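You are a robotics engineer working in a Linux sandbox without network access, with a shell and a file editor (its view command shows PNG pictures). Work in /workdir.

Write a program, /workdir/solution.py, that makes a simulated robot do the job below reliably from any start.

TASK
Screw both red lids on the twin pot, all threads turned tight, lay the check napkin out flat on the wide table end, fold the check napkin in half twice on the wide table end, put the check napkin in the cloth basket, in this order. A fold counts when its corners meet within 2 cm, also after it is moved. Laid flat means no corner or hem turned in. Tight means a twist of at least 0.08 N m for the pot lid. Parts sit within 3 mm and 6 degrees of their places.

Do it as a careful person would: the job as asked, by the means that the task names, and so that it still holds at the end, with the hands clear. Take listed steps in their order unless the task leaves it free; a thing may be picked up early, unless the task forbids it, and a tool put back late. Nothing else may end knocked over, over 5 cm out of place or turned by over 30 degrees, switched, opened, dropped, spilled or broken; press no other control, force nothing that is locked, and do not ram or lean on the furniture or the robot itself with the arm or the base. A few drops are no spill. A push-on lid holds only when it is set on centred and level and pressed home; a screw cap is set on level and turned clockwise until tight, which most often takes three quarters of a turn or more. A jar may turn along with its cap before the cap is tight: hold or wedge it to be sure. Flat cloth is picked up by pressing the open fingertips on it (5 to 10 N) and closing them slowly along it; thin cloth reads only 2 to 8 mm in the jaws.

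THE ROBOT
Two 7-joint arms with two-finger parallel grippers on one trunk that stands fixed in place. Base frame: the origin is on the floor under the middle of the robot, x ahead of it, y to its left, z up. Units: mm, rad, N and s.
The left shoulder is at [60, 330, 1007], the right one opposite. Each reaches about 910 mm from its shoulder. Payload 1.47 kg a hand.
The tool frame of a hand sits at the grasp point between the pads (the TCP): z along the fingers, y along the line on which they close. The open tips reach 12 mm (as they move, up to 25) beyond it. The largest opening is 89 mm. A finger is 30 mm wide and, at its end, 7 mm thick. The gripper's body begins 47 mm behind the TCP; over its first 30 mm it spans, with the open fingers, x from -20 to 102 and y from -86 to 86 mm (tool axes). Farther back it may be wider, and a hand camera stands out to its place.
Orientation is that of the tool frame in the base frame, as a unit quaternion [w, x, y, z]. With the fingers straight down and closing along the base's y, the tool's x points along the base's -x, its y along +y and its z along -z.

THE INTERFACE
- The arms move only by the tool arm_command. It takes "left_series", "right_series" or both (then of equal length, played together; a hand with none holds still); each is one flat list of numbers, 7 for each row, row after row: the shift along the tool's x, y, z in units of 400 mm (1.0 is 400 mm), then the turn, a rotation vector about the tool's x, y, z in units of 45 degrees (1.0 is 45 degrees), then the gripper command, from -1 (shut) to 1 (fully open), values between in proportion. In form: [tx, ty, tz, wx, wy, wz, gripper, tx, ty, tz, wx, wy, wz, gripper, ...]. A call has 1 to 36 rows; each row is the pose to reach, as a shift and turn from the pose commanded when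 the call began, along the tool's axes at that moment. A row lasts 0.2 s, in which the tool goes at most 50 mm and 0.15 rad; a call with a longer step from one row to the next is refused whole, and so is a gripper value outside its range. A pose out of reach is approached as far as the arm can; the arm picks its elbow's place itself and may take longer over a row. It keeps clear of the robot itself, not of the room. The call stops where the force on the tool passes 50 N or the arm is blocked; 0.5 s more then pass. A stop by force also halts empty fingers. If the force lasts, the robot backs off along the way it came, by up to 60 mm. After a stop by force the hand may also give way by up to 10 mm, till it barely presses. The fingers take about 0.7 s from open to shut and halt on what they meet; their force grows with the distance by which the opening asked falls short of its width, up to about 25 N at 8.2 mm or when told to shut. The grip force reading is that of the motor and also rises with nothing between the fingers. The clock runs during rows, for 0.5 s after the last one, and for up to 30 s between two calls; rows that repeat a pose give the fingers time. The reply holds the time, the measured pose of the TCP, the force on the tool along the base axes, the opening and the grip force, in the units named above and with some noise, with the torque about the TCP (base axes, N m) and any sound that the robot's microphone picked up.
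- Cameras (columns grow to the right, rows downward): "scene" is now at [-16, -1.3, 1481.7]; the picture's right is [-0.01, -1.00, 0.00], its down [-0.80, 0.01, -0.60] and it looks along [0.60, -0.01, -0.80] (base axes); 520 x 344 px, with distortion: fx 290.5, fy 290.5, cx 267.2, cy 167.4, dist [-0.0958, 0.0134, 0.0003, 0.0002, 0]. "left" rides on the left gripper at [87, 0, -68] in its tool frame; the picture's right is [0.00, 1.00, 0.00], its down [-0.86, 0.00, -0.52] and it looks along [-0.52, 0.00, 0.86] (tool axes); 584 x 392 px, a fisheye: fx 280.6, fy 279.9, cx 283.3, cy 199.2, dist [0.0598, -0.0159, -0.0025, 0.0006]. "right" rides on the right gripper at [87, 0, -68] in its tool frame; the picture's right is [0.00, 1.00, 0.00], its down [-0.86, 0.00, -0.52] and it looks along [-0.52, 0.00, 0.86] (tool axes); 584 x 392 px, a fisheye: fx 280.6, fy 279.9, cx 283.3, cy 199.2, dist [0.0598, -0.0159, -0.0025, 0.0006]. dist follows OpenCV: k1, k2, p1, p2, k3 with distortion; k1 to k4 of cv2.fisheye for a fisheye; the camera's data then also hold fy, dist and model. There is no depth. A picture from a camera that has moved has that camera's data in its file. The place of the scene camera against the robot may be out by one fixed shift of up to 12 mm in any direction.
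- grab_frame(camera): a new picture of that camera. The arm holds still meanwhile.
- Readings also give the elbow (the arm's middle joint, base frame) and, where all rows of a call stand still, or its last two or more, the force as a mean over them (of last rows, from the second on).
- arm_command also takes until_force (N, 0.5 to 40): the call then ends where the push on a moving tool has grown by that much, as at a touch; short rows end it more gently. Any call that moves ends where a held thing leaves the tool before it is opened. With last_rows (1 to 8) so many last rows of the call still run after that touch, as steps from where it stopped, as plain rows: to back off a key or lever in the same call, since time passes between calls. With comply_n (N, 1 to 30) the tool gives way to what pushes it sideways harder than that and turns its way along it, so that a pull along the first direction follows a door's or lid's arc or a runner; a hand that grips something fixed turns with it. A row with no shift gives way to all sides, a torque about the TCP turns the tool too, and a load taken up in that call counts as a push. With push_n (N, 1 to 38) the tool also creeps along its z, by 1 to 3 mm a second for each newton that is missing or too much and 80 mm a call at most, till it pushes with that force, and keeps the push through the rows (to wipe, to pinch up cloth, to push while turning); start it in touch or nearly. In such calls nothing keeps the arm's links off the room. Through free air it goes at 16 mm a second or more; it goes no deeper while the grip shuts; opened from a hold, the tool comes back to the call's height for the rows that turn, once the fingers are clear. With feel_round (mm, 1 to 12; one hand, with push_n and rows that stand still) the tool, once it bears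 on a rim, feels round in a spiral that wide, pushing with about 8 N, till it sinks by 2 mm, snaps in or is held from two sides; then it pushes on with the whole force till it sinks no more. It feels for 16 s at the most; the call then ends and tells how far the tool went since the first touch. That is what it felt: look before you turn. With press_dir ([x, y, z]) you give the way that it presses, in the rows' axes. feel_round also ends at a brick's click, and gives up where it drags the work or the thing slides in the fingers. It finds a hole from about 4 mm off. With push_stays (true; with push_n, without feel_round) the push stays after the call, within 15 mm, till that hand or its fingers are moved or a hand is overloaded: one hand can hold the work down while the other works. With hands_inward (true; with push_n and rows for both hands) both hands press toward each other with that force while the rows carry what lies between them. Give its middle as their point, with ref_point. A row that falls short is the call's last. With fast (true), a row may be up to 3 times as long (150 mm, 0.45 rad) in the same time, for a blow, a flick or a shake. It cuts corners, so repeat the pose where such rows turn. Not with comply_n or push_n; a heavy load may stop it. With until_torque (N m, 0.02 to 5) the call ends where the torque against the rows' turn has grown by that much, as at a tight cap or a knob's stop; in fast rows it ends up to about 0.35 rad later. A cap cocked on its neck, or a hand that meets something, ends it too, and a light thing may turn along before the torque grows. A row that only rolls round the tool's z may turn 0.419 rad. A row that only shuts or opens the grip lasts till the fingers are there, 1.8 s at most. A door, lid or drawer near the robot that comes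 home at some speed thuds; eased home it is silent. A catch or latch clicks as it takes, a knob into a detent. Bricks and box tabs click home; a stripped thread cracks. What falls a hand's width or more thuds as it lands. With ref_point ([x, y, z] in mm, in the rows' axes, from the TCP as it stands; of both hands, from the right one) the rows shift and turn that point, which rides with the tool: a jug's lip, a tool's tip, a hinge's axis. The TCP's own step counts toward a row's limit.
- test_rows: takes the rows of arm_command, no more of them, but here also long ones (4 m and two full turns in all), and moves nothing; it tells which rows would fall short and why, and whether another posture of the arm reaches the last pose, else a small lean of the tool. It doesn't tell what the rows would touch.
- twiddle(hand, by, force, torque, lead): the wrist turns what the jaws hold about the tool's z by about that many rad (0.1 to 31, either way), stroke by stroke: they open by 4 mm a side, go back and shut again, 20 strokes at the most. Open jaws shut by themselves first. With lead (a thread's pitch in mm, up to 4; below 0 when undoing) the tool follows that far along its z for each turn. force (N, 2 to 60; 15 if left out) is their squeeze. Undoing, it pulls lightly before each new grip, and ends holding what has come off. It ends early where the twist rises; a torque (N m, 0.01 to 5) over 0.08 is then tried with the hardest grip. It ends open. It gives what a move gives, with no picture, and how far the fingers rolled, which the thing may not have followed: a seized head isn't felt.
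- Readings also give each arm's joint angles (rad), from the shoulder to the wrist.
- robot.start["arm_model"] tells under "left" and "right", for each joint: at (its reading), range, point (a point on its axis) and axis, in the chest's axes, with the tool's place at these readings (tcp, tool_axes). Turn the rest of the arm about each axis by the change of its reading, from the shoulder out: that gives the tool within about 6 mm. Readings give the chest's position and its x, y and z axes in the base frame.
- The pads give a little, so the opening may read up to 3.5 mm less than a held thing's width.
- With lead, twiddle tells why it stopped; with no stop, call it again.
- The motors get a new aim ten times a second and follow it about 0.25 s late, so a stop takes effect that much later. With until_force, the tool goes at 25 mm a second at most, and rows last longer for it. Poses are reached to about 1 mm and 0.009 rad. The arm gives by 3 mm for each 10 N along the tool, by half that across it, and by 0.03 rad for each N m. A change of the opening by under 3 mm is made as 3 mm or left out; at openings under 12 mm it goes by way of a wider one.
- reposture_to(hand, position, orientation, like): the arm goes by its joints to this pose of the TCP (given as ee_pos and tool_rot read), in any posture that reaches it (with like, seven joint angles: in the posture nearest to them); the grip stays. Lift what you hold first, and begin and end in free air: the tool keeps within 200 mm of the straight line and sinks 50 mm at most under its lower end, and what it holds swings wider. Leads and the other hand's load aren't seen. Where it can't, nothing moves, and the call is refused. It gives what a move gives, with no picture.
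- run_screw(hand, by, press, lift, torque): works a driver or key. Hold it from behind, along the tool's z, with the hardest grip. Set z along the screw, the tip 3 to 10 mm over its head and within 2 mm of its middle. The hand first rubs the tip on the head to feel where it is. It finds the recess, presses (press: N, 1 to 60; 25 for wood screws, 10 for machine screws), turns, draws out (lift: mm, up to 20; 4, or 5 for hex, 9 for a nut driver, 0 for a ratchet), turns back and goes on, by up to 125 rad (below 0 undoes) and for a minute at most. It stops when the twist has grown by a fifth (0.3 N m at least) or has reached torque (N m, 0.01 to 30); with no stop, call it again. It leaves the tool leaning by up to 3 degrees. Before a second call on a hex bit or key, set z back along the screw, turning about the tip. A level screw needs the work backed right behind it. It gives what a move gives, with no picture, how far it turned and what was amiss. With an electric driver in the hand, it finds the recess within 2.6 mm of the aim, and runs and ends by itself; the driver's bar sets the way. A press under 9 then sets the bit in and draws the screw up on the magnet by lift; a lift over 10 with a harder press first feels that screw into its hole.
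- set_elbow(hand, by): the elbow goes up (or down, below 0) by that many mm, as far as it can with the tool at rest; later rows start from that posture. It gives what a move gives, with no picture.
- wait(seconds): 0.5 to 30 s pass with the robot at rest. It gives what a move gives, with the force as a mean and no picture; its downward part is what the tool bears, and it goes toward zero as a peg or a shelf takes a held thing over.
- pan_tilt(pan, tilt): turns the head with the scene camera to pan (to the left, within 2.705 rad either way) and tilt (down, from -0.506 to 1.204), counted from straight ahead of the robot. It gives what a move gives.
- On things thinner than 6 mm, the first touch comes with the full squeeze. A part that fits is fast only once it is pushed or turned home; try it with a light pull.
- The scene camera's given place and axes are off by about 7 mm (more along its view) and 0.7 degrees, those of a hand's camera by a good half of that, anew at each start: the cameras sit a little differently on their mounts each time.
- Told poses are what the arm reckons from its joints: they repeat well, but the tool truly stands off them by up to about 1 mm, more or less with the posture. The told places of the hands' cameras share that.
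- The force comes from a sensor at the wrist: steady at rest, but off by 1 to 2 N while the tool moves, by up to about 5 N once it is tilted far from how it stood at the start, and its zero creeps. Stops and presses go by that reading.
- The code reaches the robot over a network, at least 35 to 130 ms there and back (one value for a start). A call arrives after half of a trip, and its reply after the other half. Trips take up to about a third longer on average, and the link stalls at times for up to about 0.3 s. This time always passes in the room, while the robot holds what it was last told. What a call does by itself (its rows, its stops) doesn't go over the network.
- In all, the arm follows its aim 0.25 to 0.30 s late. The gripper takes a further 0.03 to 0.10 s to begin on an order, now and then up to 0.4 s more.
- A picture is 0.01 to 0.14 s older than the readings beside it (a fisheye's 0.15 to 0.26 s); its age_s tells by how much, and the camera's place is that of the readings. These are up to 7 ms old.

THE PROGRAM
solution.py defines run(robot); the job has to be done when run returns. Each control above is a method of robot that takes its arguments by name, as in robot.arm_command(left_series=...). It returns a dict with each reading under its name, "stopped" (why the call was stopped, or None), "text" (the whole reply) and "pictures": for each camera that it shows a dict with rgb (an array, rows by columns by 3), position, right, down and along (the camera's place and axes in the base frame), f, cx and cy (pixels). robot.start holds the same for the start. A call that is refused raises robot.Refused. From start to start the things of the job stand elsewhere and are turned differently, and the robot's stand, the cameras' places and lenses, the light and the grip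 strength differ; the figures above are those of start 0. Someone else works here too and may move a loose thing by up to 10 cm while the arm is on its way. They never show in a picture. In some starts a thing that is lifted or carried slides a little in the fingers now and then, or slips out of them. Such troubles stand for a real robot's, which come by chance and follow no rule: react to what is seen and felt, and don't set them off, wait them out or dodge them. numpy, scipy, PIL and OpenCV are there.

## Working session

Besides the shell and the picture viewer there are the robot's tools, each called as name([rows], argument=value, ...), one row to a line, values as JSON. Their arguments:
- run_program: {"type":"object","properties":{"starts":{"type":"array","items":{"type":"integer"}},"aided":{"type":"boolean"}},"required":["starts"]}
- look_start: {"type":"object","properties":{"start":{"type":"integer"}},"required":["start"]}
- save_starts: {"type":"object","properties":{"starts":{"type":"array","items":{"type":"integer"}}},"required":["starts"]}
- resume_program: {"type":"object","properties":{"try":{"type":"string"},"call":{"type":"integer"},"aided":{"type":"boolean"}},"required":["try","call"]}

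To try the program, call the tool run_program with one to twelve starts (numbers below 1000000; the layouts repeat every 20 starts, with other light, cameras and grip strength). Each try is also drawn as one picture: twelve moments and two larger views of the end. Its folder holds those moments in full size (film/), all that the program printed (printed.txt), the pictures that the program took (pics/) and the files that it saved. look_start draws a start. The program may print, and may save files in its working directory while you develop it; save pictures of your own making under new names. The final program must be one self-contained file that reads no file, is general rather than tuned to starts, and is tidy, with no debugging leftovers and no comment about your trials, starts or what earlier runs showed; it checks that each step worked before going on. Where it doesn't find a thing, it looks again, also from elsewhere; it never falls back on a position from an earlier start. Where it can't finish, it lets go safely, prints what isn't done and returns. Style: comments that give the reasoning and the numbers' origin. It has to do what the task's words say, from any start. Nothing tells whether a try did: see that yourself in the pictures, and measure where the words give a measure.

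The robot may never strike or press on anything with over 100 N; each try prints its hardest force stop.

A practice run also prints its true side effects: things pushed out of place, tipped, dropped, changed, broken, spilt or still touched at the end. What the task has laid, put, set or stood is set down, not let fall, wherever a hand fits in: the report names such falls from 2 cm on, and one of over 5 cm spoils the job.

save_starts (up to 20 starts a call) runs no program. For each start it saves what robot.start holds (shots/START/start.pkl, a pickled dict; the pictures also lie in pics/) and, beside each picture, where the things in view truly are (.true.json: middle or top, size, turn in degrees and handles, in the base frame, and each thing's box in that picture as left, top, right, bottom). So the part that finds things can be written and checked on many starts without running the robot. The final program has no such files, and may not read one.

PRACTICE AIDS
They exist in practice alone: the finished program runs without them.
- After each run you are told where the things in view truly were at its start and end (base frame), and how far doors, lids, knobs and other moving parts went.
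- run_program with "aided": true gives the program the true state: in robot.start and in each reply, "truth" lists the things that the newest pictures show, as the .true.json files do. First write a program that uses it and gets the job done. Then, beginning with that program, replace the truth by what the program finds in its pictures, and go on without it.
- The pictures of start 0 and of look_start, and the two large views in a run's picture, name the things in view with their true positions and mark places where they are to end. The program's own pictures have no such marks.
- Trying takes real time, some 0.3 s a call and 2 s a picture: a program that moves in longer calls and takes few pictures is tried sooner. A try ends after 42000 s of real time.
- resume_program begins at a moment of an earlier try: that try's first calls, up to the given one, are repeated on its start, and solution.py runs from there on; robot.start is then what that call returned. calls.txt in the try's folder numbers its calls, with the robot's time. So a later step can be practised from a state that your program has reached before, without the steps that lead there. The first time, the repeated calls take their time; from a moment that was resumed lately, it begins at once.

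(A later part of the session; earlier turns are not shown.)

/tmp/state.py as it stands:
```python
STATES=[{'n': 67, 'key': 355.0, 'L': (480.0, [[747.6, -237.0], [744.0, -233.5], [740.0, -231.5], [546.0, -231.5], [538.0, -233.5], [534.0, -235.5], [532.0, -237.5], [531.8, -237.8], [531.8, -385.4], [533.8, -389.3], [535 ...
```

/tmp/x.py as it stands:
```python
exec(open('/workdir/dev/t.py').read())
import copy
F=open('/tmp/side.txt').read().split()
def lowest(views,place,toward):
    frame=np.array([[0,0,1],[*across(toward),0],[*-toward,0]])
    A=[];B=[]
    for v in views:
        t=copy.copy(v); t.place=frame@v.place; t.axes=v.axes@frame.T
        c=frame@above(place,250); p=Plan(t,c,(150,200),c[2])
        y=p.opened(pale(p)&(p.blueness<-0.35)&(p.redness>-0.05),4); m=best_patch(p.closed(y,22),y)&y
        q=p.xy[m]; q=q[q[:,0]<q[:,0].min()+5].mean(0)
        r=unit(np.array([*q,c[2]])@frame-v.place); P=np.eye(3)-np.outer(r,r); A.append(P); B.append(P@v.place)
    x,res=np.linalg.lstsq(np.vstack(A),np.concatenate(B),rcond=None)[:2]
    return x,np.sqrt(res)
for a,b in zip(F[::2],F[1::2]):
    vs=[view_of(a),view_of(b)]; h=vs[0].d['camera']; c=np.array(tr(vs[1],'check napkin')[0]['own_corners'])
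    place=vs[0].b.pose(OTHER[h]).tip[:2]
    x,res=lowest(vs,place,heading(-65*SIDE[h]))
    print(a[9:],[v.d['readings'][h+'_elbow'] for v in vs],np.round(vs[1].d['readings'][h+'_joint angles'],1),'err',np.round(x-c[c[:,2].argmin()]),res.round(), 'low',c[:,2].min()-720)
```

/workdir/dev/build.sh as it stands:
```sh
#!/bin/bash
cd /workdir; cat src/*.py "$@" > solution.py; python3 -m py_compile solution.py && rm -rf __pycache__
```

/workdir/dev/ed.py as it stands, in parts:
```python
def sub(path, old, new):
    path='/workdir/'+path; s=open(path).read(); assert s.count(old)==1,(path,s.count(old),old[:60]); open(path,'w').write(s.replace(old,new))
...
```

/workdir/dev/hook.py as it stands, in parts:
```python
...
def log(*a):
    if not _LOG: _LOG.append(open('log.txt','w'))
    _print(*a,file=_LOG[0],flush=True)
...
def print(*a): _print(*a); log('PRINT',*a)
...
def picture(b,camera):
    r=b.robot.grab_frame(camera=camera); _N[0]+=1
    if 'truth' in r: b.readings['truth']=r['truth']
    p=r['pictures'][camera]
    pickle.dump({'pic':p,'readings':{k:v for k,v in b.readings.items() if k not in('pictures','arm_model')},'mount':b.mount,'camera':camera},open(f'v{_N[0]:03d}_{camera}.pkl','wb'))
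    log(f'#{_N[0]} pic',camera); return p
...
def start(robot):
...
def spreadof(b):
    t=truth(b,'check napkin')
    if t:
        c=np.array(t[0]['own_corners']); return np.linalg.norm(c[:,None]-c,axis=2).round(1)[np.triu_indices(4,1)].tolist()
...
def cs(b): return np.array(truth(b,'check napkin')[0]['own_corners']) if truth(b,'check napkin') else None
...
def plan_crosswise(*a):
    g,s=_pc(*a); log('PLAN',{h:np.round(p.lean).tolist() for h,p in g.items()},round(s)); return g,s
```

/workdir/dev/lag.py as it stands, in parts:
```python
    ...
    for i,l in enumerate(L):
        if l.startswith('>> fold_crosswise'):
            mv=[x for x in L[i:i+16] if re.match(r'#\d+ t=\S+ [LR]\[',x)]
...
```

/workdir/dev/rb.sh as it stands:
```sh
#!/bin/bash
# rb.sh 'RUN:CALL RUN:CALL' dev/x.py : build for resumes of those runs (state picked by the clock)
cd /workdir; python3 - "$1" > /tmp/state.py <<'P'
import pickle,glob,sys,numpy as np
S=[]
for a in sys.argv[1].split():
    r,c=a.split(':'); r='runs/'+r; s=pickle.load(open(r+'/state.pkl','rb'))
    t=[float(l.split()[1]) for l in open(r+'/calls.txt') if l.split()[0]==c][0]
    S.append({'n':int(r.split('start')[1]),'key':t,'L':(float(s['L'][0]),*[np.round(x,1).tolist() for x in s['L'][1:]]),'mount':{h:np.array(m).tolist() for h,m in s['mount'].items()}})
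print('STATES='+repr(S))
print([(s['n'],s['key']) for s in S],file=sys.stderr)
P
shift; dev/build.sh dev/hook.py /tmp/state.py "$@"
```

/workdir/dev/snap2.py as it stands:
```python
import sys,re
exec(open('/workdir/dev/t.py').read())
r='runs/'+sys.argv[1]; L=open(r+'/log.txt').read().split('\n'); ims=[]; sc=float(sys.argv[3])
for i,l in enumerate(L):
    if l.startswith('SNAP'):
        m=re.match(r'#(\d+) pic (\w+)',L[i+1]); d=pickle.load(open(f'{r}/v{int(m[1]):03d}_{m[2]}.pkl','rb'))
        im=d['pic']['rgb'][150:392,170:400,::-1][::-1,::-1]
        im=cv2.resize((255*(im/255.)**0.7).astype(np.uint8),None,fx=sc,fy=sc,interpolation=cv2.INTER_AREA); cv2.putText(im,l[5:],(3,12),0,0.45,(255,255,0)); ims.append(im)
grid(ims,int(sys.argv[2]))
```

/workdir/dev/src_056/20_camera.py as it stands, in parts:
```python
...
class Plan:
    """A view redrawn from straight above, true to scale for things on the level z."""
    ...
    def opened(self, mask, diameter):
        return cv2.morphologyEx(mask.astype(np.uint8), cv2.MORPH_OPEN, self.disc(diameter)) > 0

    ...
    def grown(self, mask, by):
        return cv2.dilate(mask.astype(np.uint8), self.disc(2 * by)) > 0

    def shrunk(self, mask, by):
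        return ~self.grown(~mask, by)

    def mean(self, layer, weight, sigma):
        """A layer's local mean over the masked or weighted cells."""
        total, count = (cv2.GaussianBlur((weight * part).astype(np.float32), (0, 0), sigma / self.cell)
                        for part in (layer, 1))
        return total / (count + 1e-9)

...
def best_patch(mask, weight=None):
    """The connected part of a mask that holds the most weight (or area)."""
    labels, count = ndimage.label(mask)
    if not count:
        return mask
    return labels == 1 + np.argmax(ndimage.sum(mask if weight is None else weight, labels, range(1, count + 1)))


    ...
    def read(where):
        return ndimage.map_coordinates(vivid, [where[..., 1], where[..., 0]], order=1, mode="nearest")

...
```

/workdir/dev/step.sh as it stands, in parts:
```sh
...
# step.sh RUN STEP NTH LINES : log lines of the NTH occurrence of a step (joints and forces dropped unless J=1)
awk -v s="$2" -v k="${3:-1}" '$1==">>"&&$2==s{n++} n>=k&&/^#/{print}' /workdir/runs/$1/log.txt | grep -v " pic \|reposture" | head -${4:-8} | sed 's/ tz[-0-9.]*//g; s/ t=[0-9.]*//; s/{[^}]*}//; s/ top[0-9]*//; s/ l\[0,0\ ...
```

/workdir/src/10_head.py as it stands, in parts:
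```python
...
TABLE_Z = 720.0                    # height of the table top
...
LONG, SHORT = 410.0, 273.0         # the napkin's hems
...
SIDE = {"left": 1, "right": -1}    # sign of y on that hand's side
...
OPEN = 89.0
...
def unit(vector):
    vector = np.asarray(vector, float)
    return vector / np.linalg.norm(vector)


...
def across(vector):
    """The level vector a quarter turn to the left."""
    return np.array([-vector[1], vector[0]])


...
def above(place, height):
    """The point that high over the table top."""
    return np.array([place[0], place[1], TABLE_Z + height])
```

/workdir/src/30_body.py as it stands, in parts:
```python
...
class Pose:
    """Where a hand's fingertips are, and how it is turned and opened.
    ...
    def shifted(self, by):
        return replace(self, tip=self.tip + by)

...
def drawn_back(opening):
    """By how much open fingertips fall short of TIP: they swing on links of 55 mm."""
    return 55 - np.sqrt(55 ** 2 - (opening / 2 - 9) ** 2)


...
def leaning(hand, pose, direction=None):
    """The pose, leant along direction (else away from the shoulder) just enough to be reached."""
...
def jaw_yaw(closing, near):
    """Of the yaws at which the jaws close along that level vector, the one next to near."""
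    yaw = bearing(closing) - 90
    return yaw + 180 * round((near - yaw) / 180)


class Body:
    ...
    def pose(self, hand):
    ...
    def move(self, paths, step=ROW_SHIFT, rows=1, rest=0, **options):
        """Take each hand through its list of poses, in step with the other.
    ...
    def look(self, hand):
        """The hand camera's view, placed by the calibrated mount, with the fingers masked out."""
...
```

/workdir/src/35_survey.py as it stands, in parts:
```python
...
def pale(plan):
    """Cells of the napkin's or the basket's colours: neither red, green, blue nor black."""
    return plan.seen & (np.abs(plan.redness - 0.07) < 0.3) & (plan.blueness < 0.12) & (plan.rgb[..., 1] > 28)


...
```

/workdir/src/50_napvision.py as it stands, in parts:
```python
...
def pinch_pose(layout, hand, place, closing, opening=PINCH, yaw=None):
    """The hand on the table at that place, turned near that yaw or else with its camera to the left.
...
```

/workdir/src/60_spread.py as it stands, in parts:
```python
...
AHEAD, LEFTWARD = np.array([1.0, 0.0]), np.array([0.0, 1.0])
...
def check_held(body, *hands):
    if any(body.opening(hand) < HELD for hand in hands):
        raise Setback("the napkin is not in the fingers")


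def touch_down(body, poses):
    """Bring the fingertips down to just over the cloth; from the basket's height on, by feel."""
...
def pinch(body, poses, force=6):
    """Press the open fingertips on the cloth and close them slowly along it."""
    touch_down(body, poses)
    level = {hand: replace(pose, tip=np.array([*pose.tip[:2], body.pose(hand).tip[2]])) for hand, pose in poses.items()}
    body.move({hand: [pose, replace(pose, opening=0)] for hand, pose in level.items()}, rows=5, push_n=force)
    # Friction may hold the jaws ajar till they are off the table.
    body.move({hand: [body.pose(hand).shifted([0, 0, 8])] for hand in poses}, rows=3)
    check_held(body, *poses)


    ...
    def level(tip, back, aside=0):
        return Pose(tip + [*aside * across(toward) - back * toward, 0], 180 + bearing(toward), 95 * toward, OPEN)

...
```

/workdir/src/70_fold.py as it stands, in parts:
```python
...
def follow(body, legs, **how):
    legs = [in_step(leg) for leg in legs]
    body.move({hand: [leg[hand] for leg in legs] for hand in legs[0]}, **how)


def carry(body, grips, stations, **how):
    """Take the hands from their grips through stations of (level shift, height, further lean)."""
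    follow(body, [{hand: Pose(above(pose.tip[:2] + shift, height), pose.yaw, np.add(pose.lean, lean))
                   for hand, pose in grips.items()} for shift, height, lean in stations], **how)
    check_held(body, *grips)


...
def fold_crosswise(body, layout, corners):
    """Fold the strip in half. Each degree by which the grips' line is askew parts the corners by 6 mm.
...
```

View /tmp/m.png

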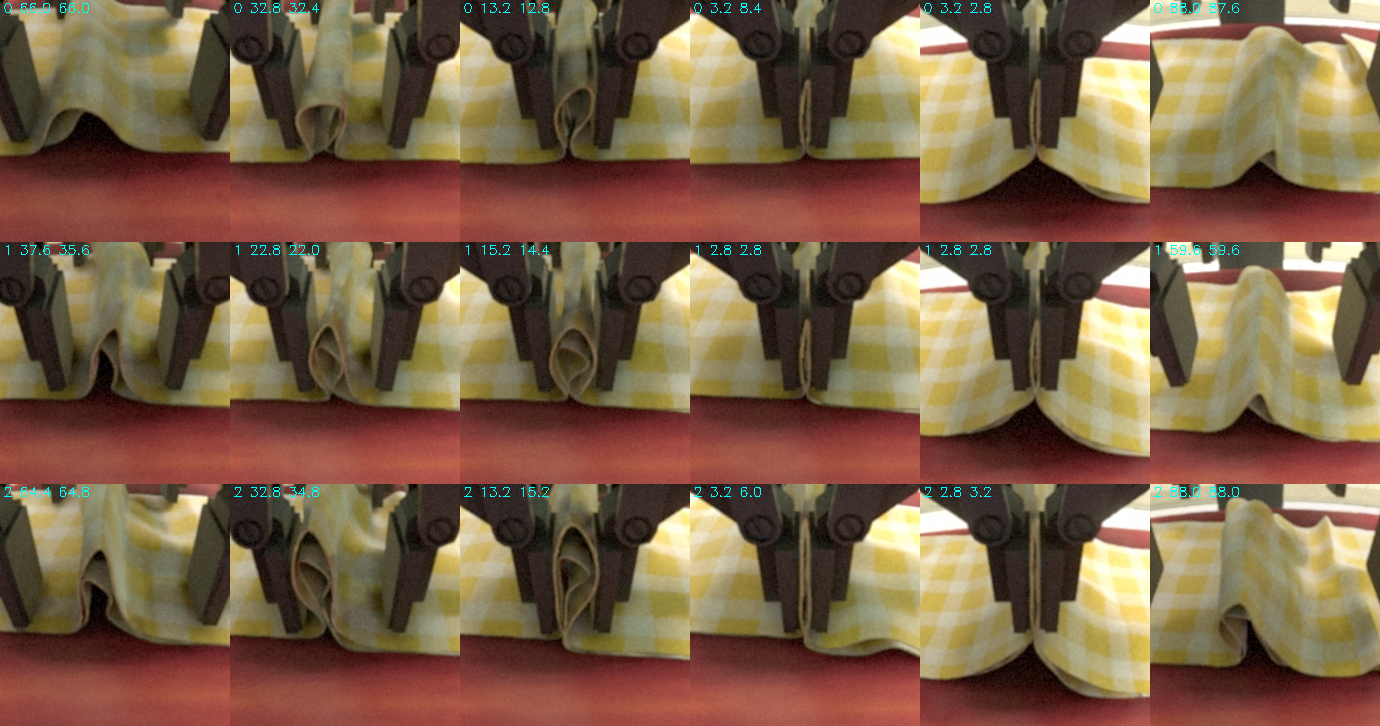

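```bash
cd /workdir; cat > /tmp/e.py <<'P'
exec(open('/workdir/dev/ed.py').read())
sub('src/60_spread.py','''    body.move({hand: [pose, replace(pose, opening=0)] for hand, pose in level.items()}, rows=5, push_n=force)
''','''    # At 5 mm a row the cloth has time to rise as one arch; faster, it crumples.
    opening = next(iter(poses.values())).opening
    steps = [opening] * 4 + list(np.linspace(opening, 0, int(opening / 5) + 1))
    body.move({hand: [replace(pose, opening=step) for step in steps] for hand, pose in level.items()}, push_n=force)
''')
P
python3 /tmp/e.py; cat dev/ed.py
cat > dev/q2.py <<'P'
MEASURED={67:[[506, 242], [509, -173], [646, -173], [644, 249]],76:[[361, 345], [354, -70], [491, -73], [499, 347]]}
_ld=lay_doubled
def lay_doubled(b,*a):
    for h in SIDE: log('SNAP',h,b.opening('left'),b.opening('right')); b.picture(h)
    return _ld(b,*a)
def run(robot):
    b,L=start(robot)
    try:
        c=np.array(MEASURED[b.n],float)+[0,OFF]
        fold_crosswise(b,L,c)
        log('END',cs(b).tolist(),spreadof(b))
    except Setback as e: print(e)
P
echo "OFF=0" > /tmp/off.py; dev/rb.sh '060_start67:164' /tmp/off.py dev/q2.py
```

```text
def sub(path, old, new):
    path='/workdir/'+path; s=open(path).read(); assert s.count(old)==1,(path,s.count(old),old[:60]); open(path,'w').write(s.replace(old,new))
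def between(path, a, b, new):
    path='/workdir/'+path; s=open(path).read(); i=s.index(a); j=s.index(b,i) if b else len(s); open(path,'w').write(s[:i]+new+s[j:])
[(67, 355.0)]
```

resume_program(try="060_start67", call=164, aided=true)

```text
start 67: the program ran to its end; ended at 390 s after 12 calls; force stops 0; side effects: none; picture: runs/063_start67/film.png
truly, at the start (base frame, mm): twin pot middle [690.0, -310.0, 759.0], turned -90.0 degrees; pot lid middle [585.0, -265.0, 731.0], turned -90.0 degrees; pot lid middle [585.0, -355.0, 731.0], turned -90.0 degrees; check napkin middle [681.0, 20.0, 739.0], its own corners [[618.0, 74.0, 724.0], [660.0, -60.0, 731.0], [633.0, -91.0, 738.0], [725.0, 94.0, 721.0]], 30% lying open; wide table end top [665.0, 0.0, 720.0], turned 90.0 degrees; cloth basket top [643.0, 409.0, 724.0], turned -89.0 degrees; dish cloth middle [581.0, -601.0, 723.0], its own corners [[644.0, -657.0, 721.0], [645.0, -650.0, 723.0], [642.0, -650.0, 724.0], [639.0, -655.0, 725.0]], 27% lying open; cloth basket middle [643.0, 409.0, 737.0], turned -89.0 degrees; food container middle [760.0, -590.0, 746.0], turned 94.0 degrees
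truly, at the end (base frame, mm): twin pot middle [692.0, -311.0, 759.0], turned -94.0 degrees; pot lid middle [695.0, -270.0, 790.0], turned -98.0 degrees; pot lid middle [690.0, -352.0, 790.0], turned -94.0 degrees; check napkin middle [578.0, 119.0, 724.0], its own corners [[615.0, 4.0, 721.0], [648.0, 21.0, 721.0], [647.0, 20.0, 724.0], [631.0, 41.0, 722.0]], 27% lying open; wide table end top [665.0, 0.0, 720.0], turned 90.0 degrees; cloth basket top [643.0, 409.0, 724.0], turned -89.0 degrees; cloth basket middle [643.0, 409.0, 737.0], turned -89.0 degrees; pastry brush middle [795.0, 540.0, 726.0], turned -94.0 degrees; ribbed bowl middle [1020.0, 279.0, 761.0], turned 90.0 degrees
```

```bash
cd /workdir; python3 dev/lag.py '063*' | sed "s/'//g; s/  */ /g"; grep "^END" runs/063*/log.txt
```

```text
063 67 z0 [1 1 2 1] y0 7 -3 dy [-39 -41 41 38] dx [ 2 2 -1 -1] [3.6, 8.0, 756] [3.6, 6.4, 761] [3.6, 6.4, 941] hang z [ 1 20 19 17] x [-25 5 12 9] lay y [-18 20 -2 0] x [-20 -4 12 13]
END [[615.0, 4.0, 721.0], [648.0, 21.0, 721.0], [647.0, 20.0, 724.0], [631.0, 41.0, 722.0]] [37.1, 35.9, 40.3, 3.3, 26.3, 26.5]
```

```bash
cd /workdir; grep "^#.*t=" runs/063*/log.txt | sed -E 's/ j=\[[^]]*\]//g; s/ tz[-0-9.]*//g; s/ y[0-9]+ l\[[^]]*\] e[0-9.]*//g; s/\{[^}]*\}//; s/  +/ /g' | cut -c1-200; sed -i 's/\[150:392,170:400,::-1\]/[130:392,110:460,::-1]/' dev/snap2.py; python3 dev/snap2.py 063_start67 2 1.8; ls runs/063*/film
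```

```text
#1 t=358.0 L[628,187,128] op88.8 F[1.1,0.2,0.8] R[529,-114,133] op88.8 F[-0.4,-0.2,0.1] | [[638,246,721],[646,-170,721],[645,-173,722],[641,239,721]] top730 o0.52
#2 t=360.3 L[627,37,33] op88.8 F[0.7,-0.2,0.5] R[528,37,34] op88.8 F[-0.1,-0.1,-0.3] | [[638,246,721],[646,-170,721],[645,-173,722],[641,239,721]] top730 o0.52
#3 t=362.5 L[629.1,37.0,-7.2] op88.8 F[0.3,0.0,0.8] R[528.9,36.0,-4.1] op88.8 F[0.0,-0.3,0.2] | [[638,246,721],[646,-170,721],[645,-173,722],[641,239,721]] top730 o0.52
#4 t=375.5 L[628.0,36.0,1.2] op3.6 F[0.5,-0.3,5.3] R[529.3,37.2,3.2] op8.0 F[-0.2,-0.7,4.5] | [[640,207,721],[645,-132,721],[644,-132,722],[643,198,721]] top756 o0.41
#5 t=376.6 L[627.0,36.9,5.2] op3.6 F[0.1,-0.2,0.7] R[527.8,36.2,7.9] op6.4 F[0.0,-0.1,-0.2] | [[640,206,721],[646,-131,721],[645,-131,722],[643,198,721]] top761 o0.41
#8 t=380.0 L[627,-32,185] op3.6 F[0.3,0.4,0.6] R[529,-33,184] op6.4 F[-0.2,-0.2,-0.2] | [[613,-11,721],[647,-44,737],[650,-49,739],[643,-22,740]] top941 o0.06
#9 t=384.6 L[627.1,187.8,5.6] op3.6 F[0.2,-0.1,0.8] R[527.6,188.3,6.5] op6.4 F[-0.4,-0.3,-0.1] | [[615,4,721],[648,21,721],[647,20,724],[631,41,722]] top762 o0.23
#10 t=385.8 L[627.0,187.5,5.5] op36.4 F[0.2,-0.2,0.4] R[527.9,188.2,6.7] op36.4 F[0.0,-0.1,-0.1] | [[615,4,721],[648,21,721],[648,20,724],[632,41,722]] top756 o0.25
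#11 t=388.0 L[627,232,75] op36.4 F[0.6,0.0,0.3] R[527,233,77] op36.4 F[0.1,-0.2,-0.2] | [[615,4,721],[648,21,721],[647,20,724],[631,41,722]] top747 o0.27
#12 t=389.5 L[626,362,125] op36.4 F[0.3,0.0,0.6] R[527,102,127] op36.4 F[0.2,0.0,0.2] | [[615,4,721],[648,21,721],[647,20,724],[631,41,722]] top747 o0.27
00_355s.png
01_355s.png
02_355s.png
03_375s.png
04_375s.png
05_375s.png
06_375s.png
07_375s.png
08_375s.png
09_390s.png
10_390s.png
11_390s.png
```

View /tmp/m.png

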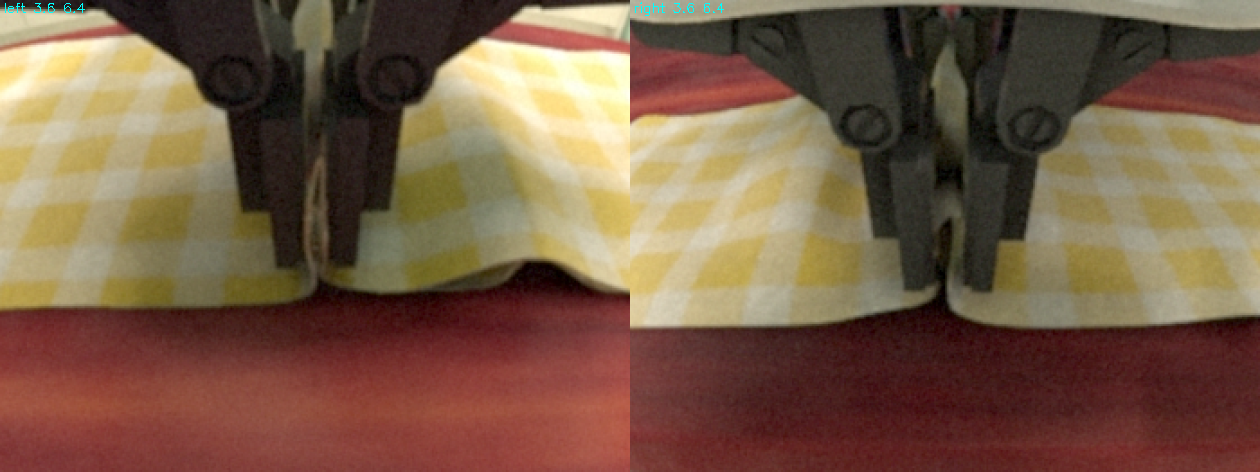

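```bash
cd /workdir
cat > dev/q3.py <<'P'
MEASURED={67:[[506, 242], [509, -173], [646, -173], [644, 249]],76:[[361, 345], [354, -70], [491, -73], [499, 347]]}
def run(robot):
    b,L=start(robot)
    try:
        c=np.array(MEASURED[b.n],float)+[0,OFF]; nl,nr,fr,fl=c
        along=unit(nl+fl-nr-fr); hems=(fl+fr)/2-along
        grips,st=plan_crosswise(L,hems,along); far,near=grips
        log('>> fold_crosswise')
        b.move({h:[leaning(h,p.shifted([0,150*SIDE[h],130]))] for h,p in grips.items()})
        def snap(tag): log('SNAP',tag,b.opening('left'),b.opening('right')); b.picture(far)
        touch_down(b,grips)
        level={h:replace(p,tip=np.array([*p.tip[:2],b.pose(h).tip[2]])) for h,p in grips.items()}
        def lev(h,op): return replace(level[h],tip=np.array([*level[h].tip[:2],b.pose(h).tip[2]]),opening=op)
        def ramp(a,c): return list(np.linspace(a,c,int(abs(a-c)/6)+2)[1:])
        snap('hover')
        b.move({near:[lev(near,o) for o in [OPEN]*3+ramp(OPEN,LEAD)]},push_n=F,push_stays=True); snap('lead')
        r=[OPEN]*3+ramp(OPEN,LEAD)
        b.move({far:[lev(far,o) for o in r],near:[lev(near,LEAD) for o in r]},push_n=F,push_stays=True); snap('even')
        if END:
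            b.move({h:[lev(h,o) for o in ramp(LEAD,END)] for h in SIDE},push_n=F); snap('end')
            b.move({h:[lev(h,END).shifted([0,0,5]),lev(h,END).shifted([0,0,5])]+[lev(h,o).shifted([0,0,5]) for o in ramp(END,0)] for h in SIDE},rest=2)
        else:
            b.move({h:[lev(h,o) for o in ramp(LEAD,0)] for h in SIDE},push_n=F)
        snap('shut')
        b.move({h:[b.pose(h).shifted([0,0,8])] for h in SIDE},rows=3)
        lay_doubled(b,grips,LONG,(st-hems[1])*LEFTWARD,along,0)
        log('END',cs(b).tolist(),spreadof(b))
    except Setback as e: print(e)
P
cat > dev/ql.sh <<'P'
#!/bin/bash
grep "^#.*t=\|^END" /workdir/runs/$1*/log.txt | tail -n +${2:-3} | sed -E 's/ j=\[[^]]*\]//g; s/ tz[-0-9.]*//g; s/ y[0-9]+ l\[[^]]*\] e[0-9.]*//g; s/\{[^}]*\}//; s/ F\[[-0-9.]*,[-0-9.]*,/ F[/g; s/ t=[0-9.]*//; s/ o0[.0-9]*//; s/  +/ /g' | cut -c1-200
P
chmod +x dev/ql.sh; echo "OFF=0;LEAD=64;F=3;END=0" > /tmp/off.py; dev/rb.sh '060_start67:164' /tmp/off.py dev/q3.py
```

```text
[(67, 355.0)]
```

resume_program(try="060_start67", call=164, aided=true)

```text
start 67: the program ran to its end; ended at 392 s after 15 calls; force stops 0; side effects: none; picture: runs/064_start67/film.png
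truly, at the start (base frame, mm): twin pot middle [690.0, -310.0, 759.0], turned -90.0 degrees; pot lid middle [585.0, -265.0, 731.0], turned -90.0 degrees; pot lid middle [585.0, -355.0, 731.0], turned -90.0 degrees; check napkin middle [681.0, 20.0, 739.0], its own corners [[618.0, 74.0, 724.0], [660.0, -60.0, 731.0], [633.0, -91.0, 738.0], [725.0, 94.0, 721.0]], 30% lying open; wide table end top [665.0, 0.0, 720.0], turned 90.0 degrees; cloth basket top [643.0, 409.0, 724.0], turned -89.0 degrees; dish cloth middle [581.0, -601.0, 723.0], its own corners [[644.0, -657.0, 721.0], [645.0, -650.0, 723.0], [642.0, -650.0, 724.0], [639.0, -655.0, 725.0]], 27% lying open; cloth basket middle [643.0, 409.0, 737.0], turned -89.0 degrees; food container middle [760.0, -590.0, 746.0], turned 94.0 degrees
truly, at the end (base frame, mm): twin pot middle [692.0, -311.0, 759.0], turned -94.0 degrees; pot lid middle [695.0, -270.0, 790.0], turned -98.0 degrees; pot lid middle [690.0, -352.0, 790.0], turned -94.0 degrees; check napkin middle [572.0, 111.0, 726.0], its own corners [[610.0, 12.0, 721.0], [614.0, 3.0, 724.0], [641.0, 16.0, 725.0], [631.0, 30.0, 726.0]], 27% lying open; wide table end top [665.0, 0.0, 720.0], turned 90.0 degrees; cloth basket top [643.0, 409.0, 724.0], turned -89.0 degrees; cloth basket middle [643.0, 409.0, 737.0], turned -89.0 degrees; pastry brush middle [795.0, 540.0, 726.0], turned -94.0 degrees; ribbed bowl middle [1020.0, 279.0, 761.0], turned 90.0 degrees; wide bowl middle [1012.0, 123.0, 761.0], turned 90.0 degrees; pastry wrapper middle [1048.0, 138.0, 730.0], its own corners [[1067.0, 118.0, 740.0], [1058.0, 161.0, 747.0], [1031.0, 157.0, 724.0], [1031.0, 112.0, 724.0]], 93% lying open
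```

```bash
cd /workdir; dev/ql.sh 064; sed -i 's/\[130:392,110:460,::-1\]/[140:370,60:510,::-1]/' dev/snap2.py; python3 dev/snap2.py 064_start67 2 1.2
```

```text
#3 L[627.9,36.9,-6.8] op88.8 F[0.6] R[528.7,36.1,-4.4] op88.8 F[0.1] | [[638,246,721],[646,-170,721],[645,-173,722],[641,239,721]] top730
#5 R[530.1,36.2,-1.4] op63.2 F[3.4] | [[630,244,721],[637,-168,721],[635,-170,723],[633,238,721]] top742
#7 L[629.5,36.0,-3.2] op62.8 F[6.1] R[528.2,36.6,-1.2] op62.8 F[3.1] | [[642,232,721],[646,-158,721],[645,-160,722],[644,226,721]] top746
#9 L[626.3,37.7,1.7] op9.6 F[2.9] R[525.8,35.4,3.4] op10.8 F[2.6] | [[642,210,721],[650,-131,721],[649,-132,722],[644,203,721]] top750
#11 L[626.8,37.0,8.9] op9.6 F[0.5] R[525.9,36.1,10.3] op10.8 F[-0.1] | [[641,212,721],[650,-131,721],[649,-132,722],[643,205,721]] top758
#12 L[628,-32,185] op9.6 F[0.6] R[528,-33,185] op10.8 F[-0.1] | [[621,-2,721],[622,-47,723],[647,-42,737],[644,-14,728]] top933
#13 L[626.6,188.1,5.9] op9.6 F[0.8] R[528.3,187.4,6.5] op10.8 F[0.2] | [[609,12,721],[613,3,724],[640,16,723],[631,31,725]] top755
#14 L[626.5,188.1,5.9] op36.4 F[0.6] R[528.1,187.4,6.3] op36.8 F[0.1] | [[610,12,721],[614,3,724],[641,15,724],[631,30,726]] top753
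#15 L[626,233,77] op36.4 F[0.0] R[528,232,76] op36.8 F[-0.1] | [[610,12,721],[614,3,724],[641,16,725],[631,30,726]] top747
END [[610.0, 12.0, 721.0], [614.0, 3.0, 724.0], [641.0, 16.0, 725.0], [631.0, 30.0, 726.0]] [10.3, 31.5, 28.1, 30.0, 32.0, 17.2]
```

View /tmp/m.png

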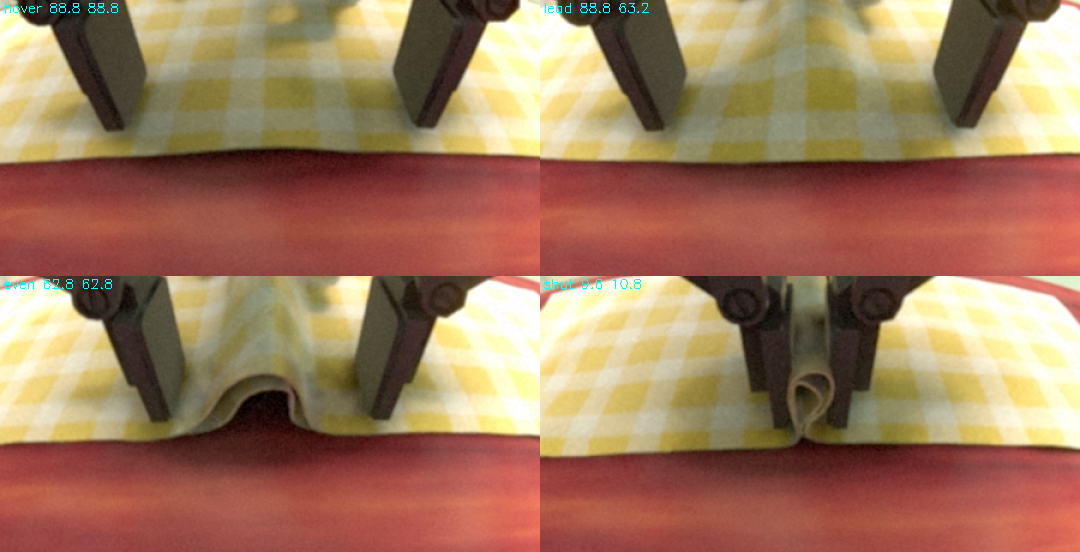

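```bash
cd /workdir
cat > dev/q4.py <<'P'
MEASURED={67:[[506, 242], [509, -173], [646, -173], [644, 249]],76:[[361, 345], [354, -70], [491, -73], [499, 347]]}
def run(robot):
    b,L=start(robot)
    try:
        c=np.array(MEASURED[b.n],float)+[0,OFF]; nl,nr,fr,fl=c
        along=unit(nl+fl-nr-fr); hems=(fl+fr)/2-along
        grips,st=plan_crosswise(L,hems,along); far,near=grips
        log('>> fold_crosswise')
        b.move({h:[leaning(h,p.shifted([0,150*SIDE[h],130]))] for h,p in grips.items()})
        def snap(tag): log('SNAP',tag,b.opening('left'),b.opening('right')); b.picture(far)
        def ramp(a,c): return list(np.linspace(a,c,int(abs(a-c)/6)+2)[1:])
        def lev(h,op): return replace(grips[h],tip=np.array([*grips[h].tip[:2],b.pose(h).tip[2]]),opening=op)
        for k,(a,c) in enumerate(STROKES):
            if k==0: touch_down(b,{h:replace(p,opening=a) for h,p in grips.items()})
            elif a!=last:
                b.move({h:[b.pose(h).shifted([0,0,7]),replace(p.shifted([0,0,8]),opening=a),replace(p.shifted([0,0,5-drawn_back(a)]),opening=a)] for h,p in grips.items()},rows=2)
            b.move({h:[lev(h,o) for o in [a]*(0 if k and a==last else 4)+ramp(a,c)] for h in SIDE},push_n=F); snap(k); last=c
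        b.move({h:[b.pose(h).shifted([0,0,8])] for h in SIDE},rows=3)
        lay_doubled(b,{h:replace(p,opening=84) for h,p in grips.items()},LONG,(st-hems[1])*LEFTWARD,along,0)
        log('END',cs(b).tolist(),spreadof(b))
    except Setback as e: print(e)
P
echo "OFF=0;F=4;STROKES=[(32,14),(66,36),(36,16),(16,0)]" > /tmp/off.py; dev/rb.sh '060_start67:164' /tmp/off.py dev/q4.py
```

```text
[(67, 355.0)]
```

resume_program(try="060_start67", call=164, aided=true)

```text
start 67: the program ran to its end; ended at 399 s after 17 calls; force stops 0; side effects: none; picture: runs/065_start67/film.png
truly, at the start (base frame, mm): twin pot middle [690.0, -310.0, 759.0], turned -90.0 degrees; pot lid middle [585.0, -265.0, 731.0], turned -90.0 degrees; pot lid middle [585.0, -355.0, 731.0], turned -90.0 degrees; check napkin middle [681.0, 20.0, 739.0], its own corners [[618.0, 74.0, 724.0], [660.0, -60.0, 731.0], [633.0, -91.0, 738.0], [725.0, 94.0, 721.0]], 30% lying open; wide table end top [665.0, 0.0, 720.0], turned 90.0 degrees; cloth basket top [643.0, 409.0, 724.0], turned -89.0 degrees; dish cloth middle [581.0, -601.0, 723.0], its own corners [[644.0, -657.0, 721.0], [645.0, -650.0, 723.0], [642.0, -650.0, 724.0], [639.0, -655.0, 725.0]], 27% lying open; cloth basket middle [643.0, 409.0, 737.0], turned -89.0 degrees; food container middle [760.0, -590.0, 746.0], turned 94.0 degrees
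truly, at the end (base frame, mm): twin pot middle [692.0, -311.0, 759.0], turned -94.0 degrees; pot lid middle [695.0, -270.0, 790.0], turned -98.0 degrees; pot lid middle [690.0, -352.0, 790.0], turned -94.0 degrees; check napkin middle [587.0, 118.0, 723.0], its own corners [[658.0, 18.0, 721.0], [645.0, 13.0, 721.0], [660.0, 26.0, 724.0], [665.0, 44.0, 727.0]], 27% lying open; wide table end top [665.0, 0.0, 720.0], turned 90.0 degrees; cloth basket top [643.0, 409.0, 724.0], turned -89.0 degrees; cloth basket middle [643.0, 409.0, 737.0], turned -89.0 degrees; pastry brush middle [795.0, 540.0, 726.0], turned -94.0 degrees; ribbed bowl middle [1020.0, 279.0, 761.0], turned 90.0 degrees; wide bowl middle [1012.0, 123.0, 761.0], turned 90.0 degrees; pastry wrapper middle [1048.0, 138.0, 730.0], its own corners [[1067.0, 118.0, 740.0], [1058.0, 161.0, 747.0], [1031.0, 157.0, 724.0], [1031.0, 112.0, 724.0]], 93% lying open
```

```bash
cd /workdir; dev/ql.sh 065; sed -i 's/\[140:370,60:510,::-1\]/[160:360,110:460,::-1]/' dev/snap2.py; python3 dev/snap2.py 065_start67 4 1.0
```

```text
#3 L[627.7,36.7,6.2] op32.0 F[0.8] R[527.5,36.9,7.1] op32.0 F[0.0] | [[638,246,721],[646,-170,721],[645,-173,722],[641,239,721]] top729
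#4 L[628.9,37.1,1.4] op12.8 F[3.5] R[530.1,36.7,3.3] op13.6 F[5.1] | [[639,236,721],[647,-163,721],[646,-163,722],[641,230,721]] top733
#6 L[626.8,36.6,-2.8] op66.4 F[0.7] R[528.0,35.7,-0.5] op66.4 F[0.1] | [[638,236,721],[647,-163,721],[647,-163,722],[640,230,721]] top736
#7 L[629.9,36.7,0.8] op34.8 F[5.8] R[530.3,37.2,3.1] op34.4 F[5.1] | [[640,224,721],[645,-152,721],[647,-149,722],[642,217,721]] top754
#9 L[627.2,37.4,1.8] op14.8 F[3.5] R[527.5,36.7,3.3] op14.0 F[4.0] | [[633,214,721],[644,-140,721],[645,-138,722],[636,207,721]] top756
#11 L[627.9,36.5,1.3] op2.8 F[3.8] R[528.5,36.5,3.3] op8.4 F[4.0] | [[633,213,721],[642,-139,721],[648,-132,723],[638,201,721]] top758
#13 L[627.2,36.7,6.3] op2.8 F[0.9] R[527.5,35.3,8.8] op8.0 F[-0.1] | [[634,213,721],[642,-139,721],[648,-131,723],[639,201,721]] top763
#14 L[627,-33,187] op2.8 F[0.5] R[529,-34,187] op8.0 F[0.0] | [[652,-31,726],[640,-47,725],[659,-43,742],[661,-23,747]] top943
#15 L[630.2,190.2,9.2] op3.2 F[6.0] R[527.9,189.7,6.3] op8.0 F[1.2] | [[657,16,721],[644,12,721],[659,24,723],[659,49,727]] top766
#16 L[629.6,190.6,10.5] op34.0 F[0.5] R[527.7,189.4,5.9] op34.0 F[0.0] | [[658,18,721],[645,13,721],[660,26,724],[665,44,727]] top764
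#17 L[628,233,76] op34.0 F[0.5] R[527,232,75] op34.0 F[-0.1] | [[658,18,721],[645,13,721],[660,26,724],[665,44,727]] top746
END [[658.0, 18.0, 721.0], [645.0, 13.0, 721.0], [660.0, 26.0, 724.0], [665.0, 44.0, 727.0]] [13.9, 8.8, 27.6, 20.1, 37.4, 18.9]
```

View /tmp/m.png

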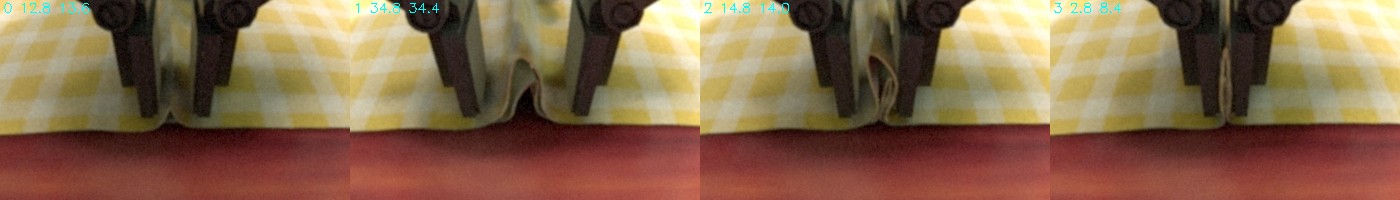

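```bash
cd /workdir
cat > dev/q5.py <<'P'
MEASURED={67:[[506, 242], [509, -173], [646, -173], [644, 249]],76:[[361, 345], [354, -70], [491, -73], [499, 347]]}
def hem_at(b,hand,place,outward):
    v=b.look(hand); p=Plan(v,place,50,TABLE_Z+1.5,0.5)
    m=best_patch(p.opened(pale(p),2)); m=p.opened(pale(p),2)
    edge=m&~p.shrunk(m,1)&p.grown(p.opened(p.seen&(p.redness>0.6),2),2)
    q=p.xy[edge]-place; q=q[np.abs(q@across(outward))<40]
    return float(np.median(q@outward)),len(q)
def run(robot):
    b,L=start(robot)
    try:
        c=np.array(MEASURED[b.n],float)+[0,OFF]; nl,nr,fr,fl=c
        along=unit(nl+fl-nr-fr); inward=across(along); mid=c.mean(0)
        log('>> fold_crosswise')
        def snap(tag): log('SNAP',tag,b.opening('left'),b.opening('right')); b.picture('left')
        touch_down(b,{h:pinch_pose(L,h,mid+130*SIDE[h]*along+SX*inward,along,60,180) for h in SIDE})
        b.move({h:[b.pose(h),b.pose(h).shifted([*SLIDE*inward,0])] for h in SIDE},rows=5,step=8,push_n=SF)
        b.move({h:[b.pose(h).shifted([0,0,50])] for h in SIDE},step=25)
        hems=(fl+fr)/2-along
        def G(hems,crest):
            return {h:Pose(above(p,15*np.sin(np.radians(l))),jaw_yaw(along,180)+t,-l*inward,OP) for h,p,t,l in (('left',hems-(12-IN)*inward,0,15),('right',crest,180,20))}
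        g=G(hems,hems+126*inward)
        b.move({h:[leaning(h,p.shifted([0,150*SIDE[h],130]))] for h,p in g.items()})
        b.move({h:[p.shifted([0,0,100]),p.shifted([0,0,14])] for h,p in g.items()},rest=3)
        log('SNAP hover'); d,n=hem_at(b,'left',hems,-inward); log('SNAP near'); e,m=hem_at(b,'right',hems+138*inward,inward); log('END hem',d,n,'crest',e,m)
        g=G(hems-d*inward,hems+(138+e-NIN-12)*inward)
        b.move({h:[p.shifted([0,0,5])] for h,p in g.items()},rows=2)
        lev={h:replace(p,tip=np.array([*p.tip[:2],b.pose(h).tip[2]])) for h,p in g.items()}
        b.move({h:[replace(p,opening=o) for o in [OP]*5+list(np.linspace(OP,0,7))] for h,p in lev.items()},push_n=F); snap('shut')
        b.move({h:[b.pose(h).shifted([0,0,12])] for h in SIDE},rows=3,rest=2); snap('up')
        lay_doubled(b,g,LONG,(-32-hems[1])*LEFTWARD,along,0)
        log('END',cs(b).tolist(),spreadof(b))
    except Setback as e: print(e)
P
echo "OFF=0;F=5;SLIDE=14;SF=3;SX=10;OP=34;IN=3;NIN=8" > /tmp/off.py; dev/rb.sh '060_start67:164' /tmp/off.py dev/q5.py
```

```text
[(67, 355.0)]
```

resume_program(try="060_start67", call=164, aided=true)

```text
start 67: the program ran to its end; ended at 401 s after 17 calls; force stops 0; side effects: none; picture: runs/066_start67/film.png
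truly, at the start (base frame, mm): twin pot middle [690.0, -310.0, 759.0], turned -90.0 degrees; pot lid middle [585.0, -265.0, 731.0], turned -90.0 degrees; pot lid middle [585.0, -355.0, 731.0], turned -90.0 degrees; check napkin middle [681.0, 20.0, 739.0], its own corners [[618.0, 74.0, 724.0], [660.0, -60.0, 731.0], [633.0, -91.0, 738.0], [725.0, 94.0, 721.0]], 30% lying open; wide table end top [665.0, 0.0, 720.0], turned 90.0 degrees; cloth basket top [643.0, 409.0, 724.0], turned -89.0 degrees; dish cloth middle [581.0, -601.0, 723.0], its own corners [[644.0, -657.0, 721.0], [645.0, -650.0, 723.0], [642.0, -650.0, 724.0], [639.0, -655.0, 725.0]], 27% lying open; cloth basket middle [643.0, 409.0, 737.0], turned -89.0 degrees; food container middle [760.0, -590.0, 746.0], turned 94.0 degrees
truly, at the end (base frame, mm): twin pot middle [692.0, -311.0, 759.0], turned -94.0 degrees; pot lid middle [695.0, -270.0, 790.0], turned -98.0 degrees; pot lid middle [690.0, -352.0, 790.0], turned -94.0 degrees; check napkin middle [563.0, 121.0, 723.0], its own corners [[628.0, 21.0, 721.0], [623.0, 17.0, 721.0], [627.0, 20.0, 724.0], [632.0, 34.0, 723.0]], 26% lying open; wide table end top [665.0, 0.0, 720.0], turned 90.0 degrees; cloth basket top [643.0, 409.0, 724.0], turned -89.0 degrees; cloth basket middle [643.0, 409.0, 737.0], turned -89.0 degrees; pastry brush middle [795.0, 540.0, 726.0], turned -94.0 degrees; ribbed bowl middle [1020.0, 279.0, 761.0], turned 90.0 degrees; wide bowl middle [1012.0, 123.0, 761.0], turned 90.0 degrees; pastry wrapper middle [1048.0, 138.0, 730.0], its own corners [[1067.0, 118.0, 740.0], [1058.0, 161.0, 747.0], [1031.0, 157.0, 724.0], [1031.0, 112.0, 724.0]], 93% lying open
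```

```bash
cd /workdir; dev/ql.sh 066 2; python3 dev/snap2.py 066_start67 2 1.6
```

```text
#2 L[565.2,166.5,1.3] op60.0 F[0.8] R[566.8,-94.3,0.7] op60.8 F[0.1] | [[638,246,721],[646,-170,721],[645,-173,723],[641,239,721]] top730
#3 L[552.0,166.9,-2.6] op60.0 F[4.5] R[554.5,-93.3,-2.8] op59.2 F[2.8] | [[626,245,721],[635,-169,721],[633,-171,723],[629,238,721]] top729
#4 L[551,167,45] op60.0 F[0.3] R[552,-94,45] op58.8 F[-0.2] | [[625,245,721],[633,-169,721],[631,-172,722],[627,239,721]] top728
#5 L[654,187,135] op33.6 F[1.0] R[519,-113,135] op33.6 F[0.0] | [[625,245,721],[633,-169,721],[631,-172,722],[627,239,721]] top728
#6 L[654,36,17] op33.6 F[1.1] R[519,36,19] op33.6 F[-0.1] | [[625,245,721],[633,-169,721],[631,-172,722],[627,239,721]] top728
END hem -12.940031961225069 109 crest 7.713422707936419 328
#9 L[640.7,36.8,9.4] op33.6 F[1.2] R[519.4,37.1,9.7] op33.6 F[-0.1] | [[625,245,721],[633,-169,721],[631,-172,722],[627,239,721]] top728
#10 L[644.1,37.0,4.9] op4.4 F[5.1] R[524.0,36.4,5.5] op1.6 F[5.6] | [[629,229,721],[632,-158,721],[632,-159,722],[631,223,721]] top737
#12 L[643.4,37.3,13.4] op2.0 F[1.2] R[522.3,36.2,13.1] op1.6 F[0.0] | [[633,225,721],[633,-158,721],[633,-157,722],[635,218,721]] top745
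#14 L[641,-31,212] op2.0 F[0.5] R[520,-32,213] op1.6 F[-0.1] | [[628,-25,733],[619,-33,733],[622,-36,737],[630,-23,743]] top944
#15 L[640.8,213.2,10.2] op2.0 F[8.0] R[518.0,214.7,6.7] op2.0 F[0.5] | [[628,21,721],[623,17,721],[627,20,725],[631,35,724]] top740
#16 L[639.6,212.6,11.8] op16.0 F[1.0] R[516.9,215.6,6.2] op15.6 F[2.7] | [[628,21,721],[624,17,721],[627,19,724],[632,34,723]] top742
#17 L[639,233,76] op16.0 F[0.7] R[518,232,75] op16.0 F[-0.5] | [[628,21,721],[623,17,721],[627,20,724],[632,34,723]] top737
END [[628.0, 21.0, 721.0], [623.0, 17.0, 721.0], [627.0, 20.0, 724.0], [632.0, 34.0, 723.0]] [6.4, 3.3, 13.7, 5.8, 19.3, 14.9]
```

View /tmp/m.png

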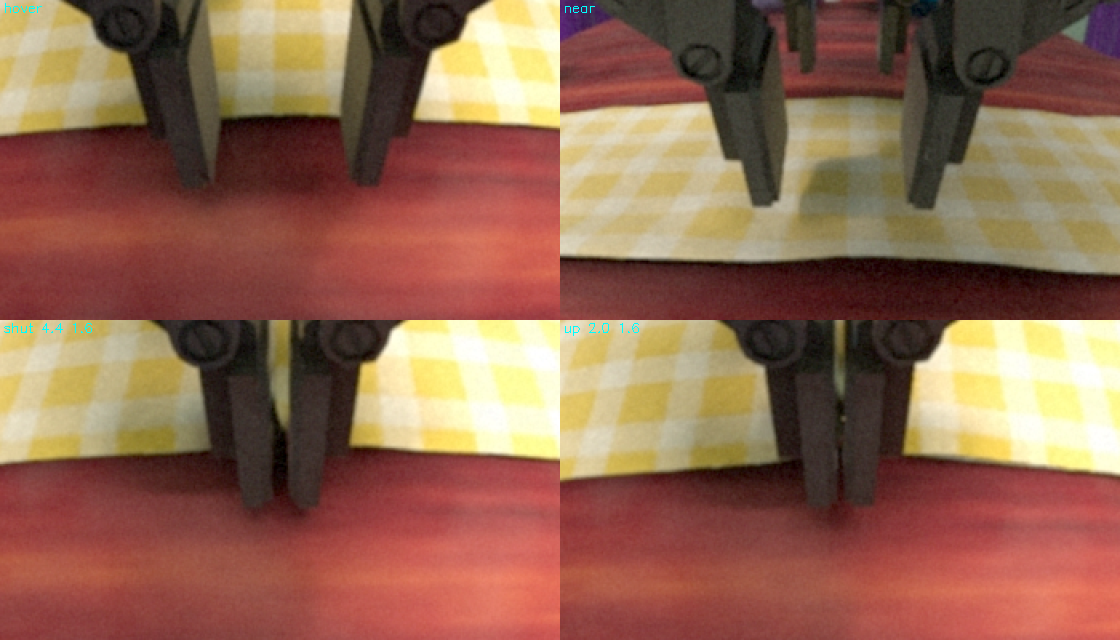

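```bash
cd /workdir
python3 - <<'P'
s=open('/workdir/dev/q5.py').read()
s=s.replace("""        touch_down(b,{h:pinch_pose(L,h,mid+130*SIDE[h]*along+SX*inward,along,60,180) for h in SIDE})
        b.move({h:[b.pose(h),b.pose(h).shifted([*SLIDE*inward,0])] for h in SIDE},rows=5,step=8,push_n=SF)
        b.move({h:[b.pose(h).shifted([0,0,50])] for h in SIDE},step=25)
""","").replace("0,15),('right',crest,180,20))","0,LEAN),('right',crest,180,LEAN+5))")
s=s.replace("        lay_doubled(b,g,","        lay_doubled(b,g,").replace("log('SNAP hover'); ","").replace("log('SNAP near'); ","")
s=s.replace("def run(robot):","""def carry(body, grips, stations, **how):
    follow(body, [{hand: Pose(above(pose.tip[:2] + shift, height+pose.tip[2]-TABLE_Z), pose.yaw, np.add(pose.lean, lean))
                   for hand, pose in grips.items()} for shift, height, lean in stations], **how)
    check_held(body, *grips)
def run(robot):""")
open('/workdir/dev/q5.py','w').write(s)
P
echo "OFF=0;F=5;OP=34;IN=9;NIN=3;LEAN=15" > /tmp/off.py; dev/rb.sh '060_start67:164' /tmp/off.py dev/q5.py
```

```text
[(67, 355.0)]
```

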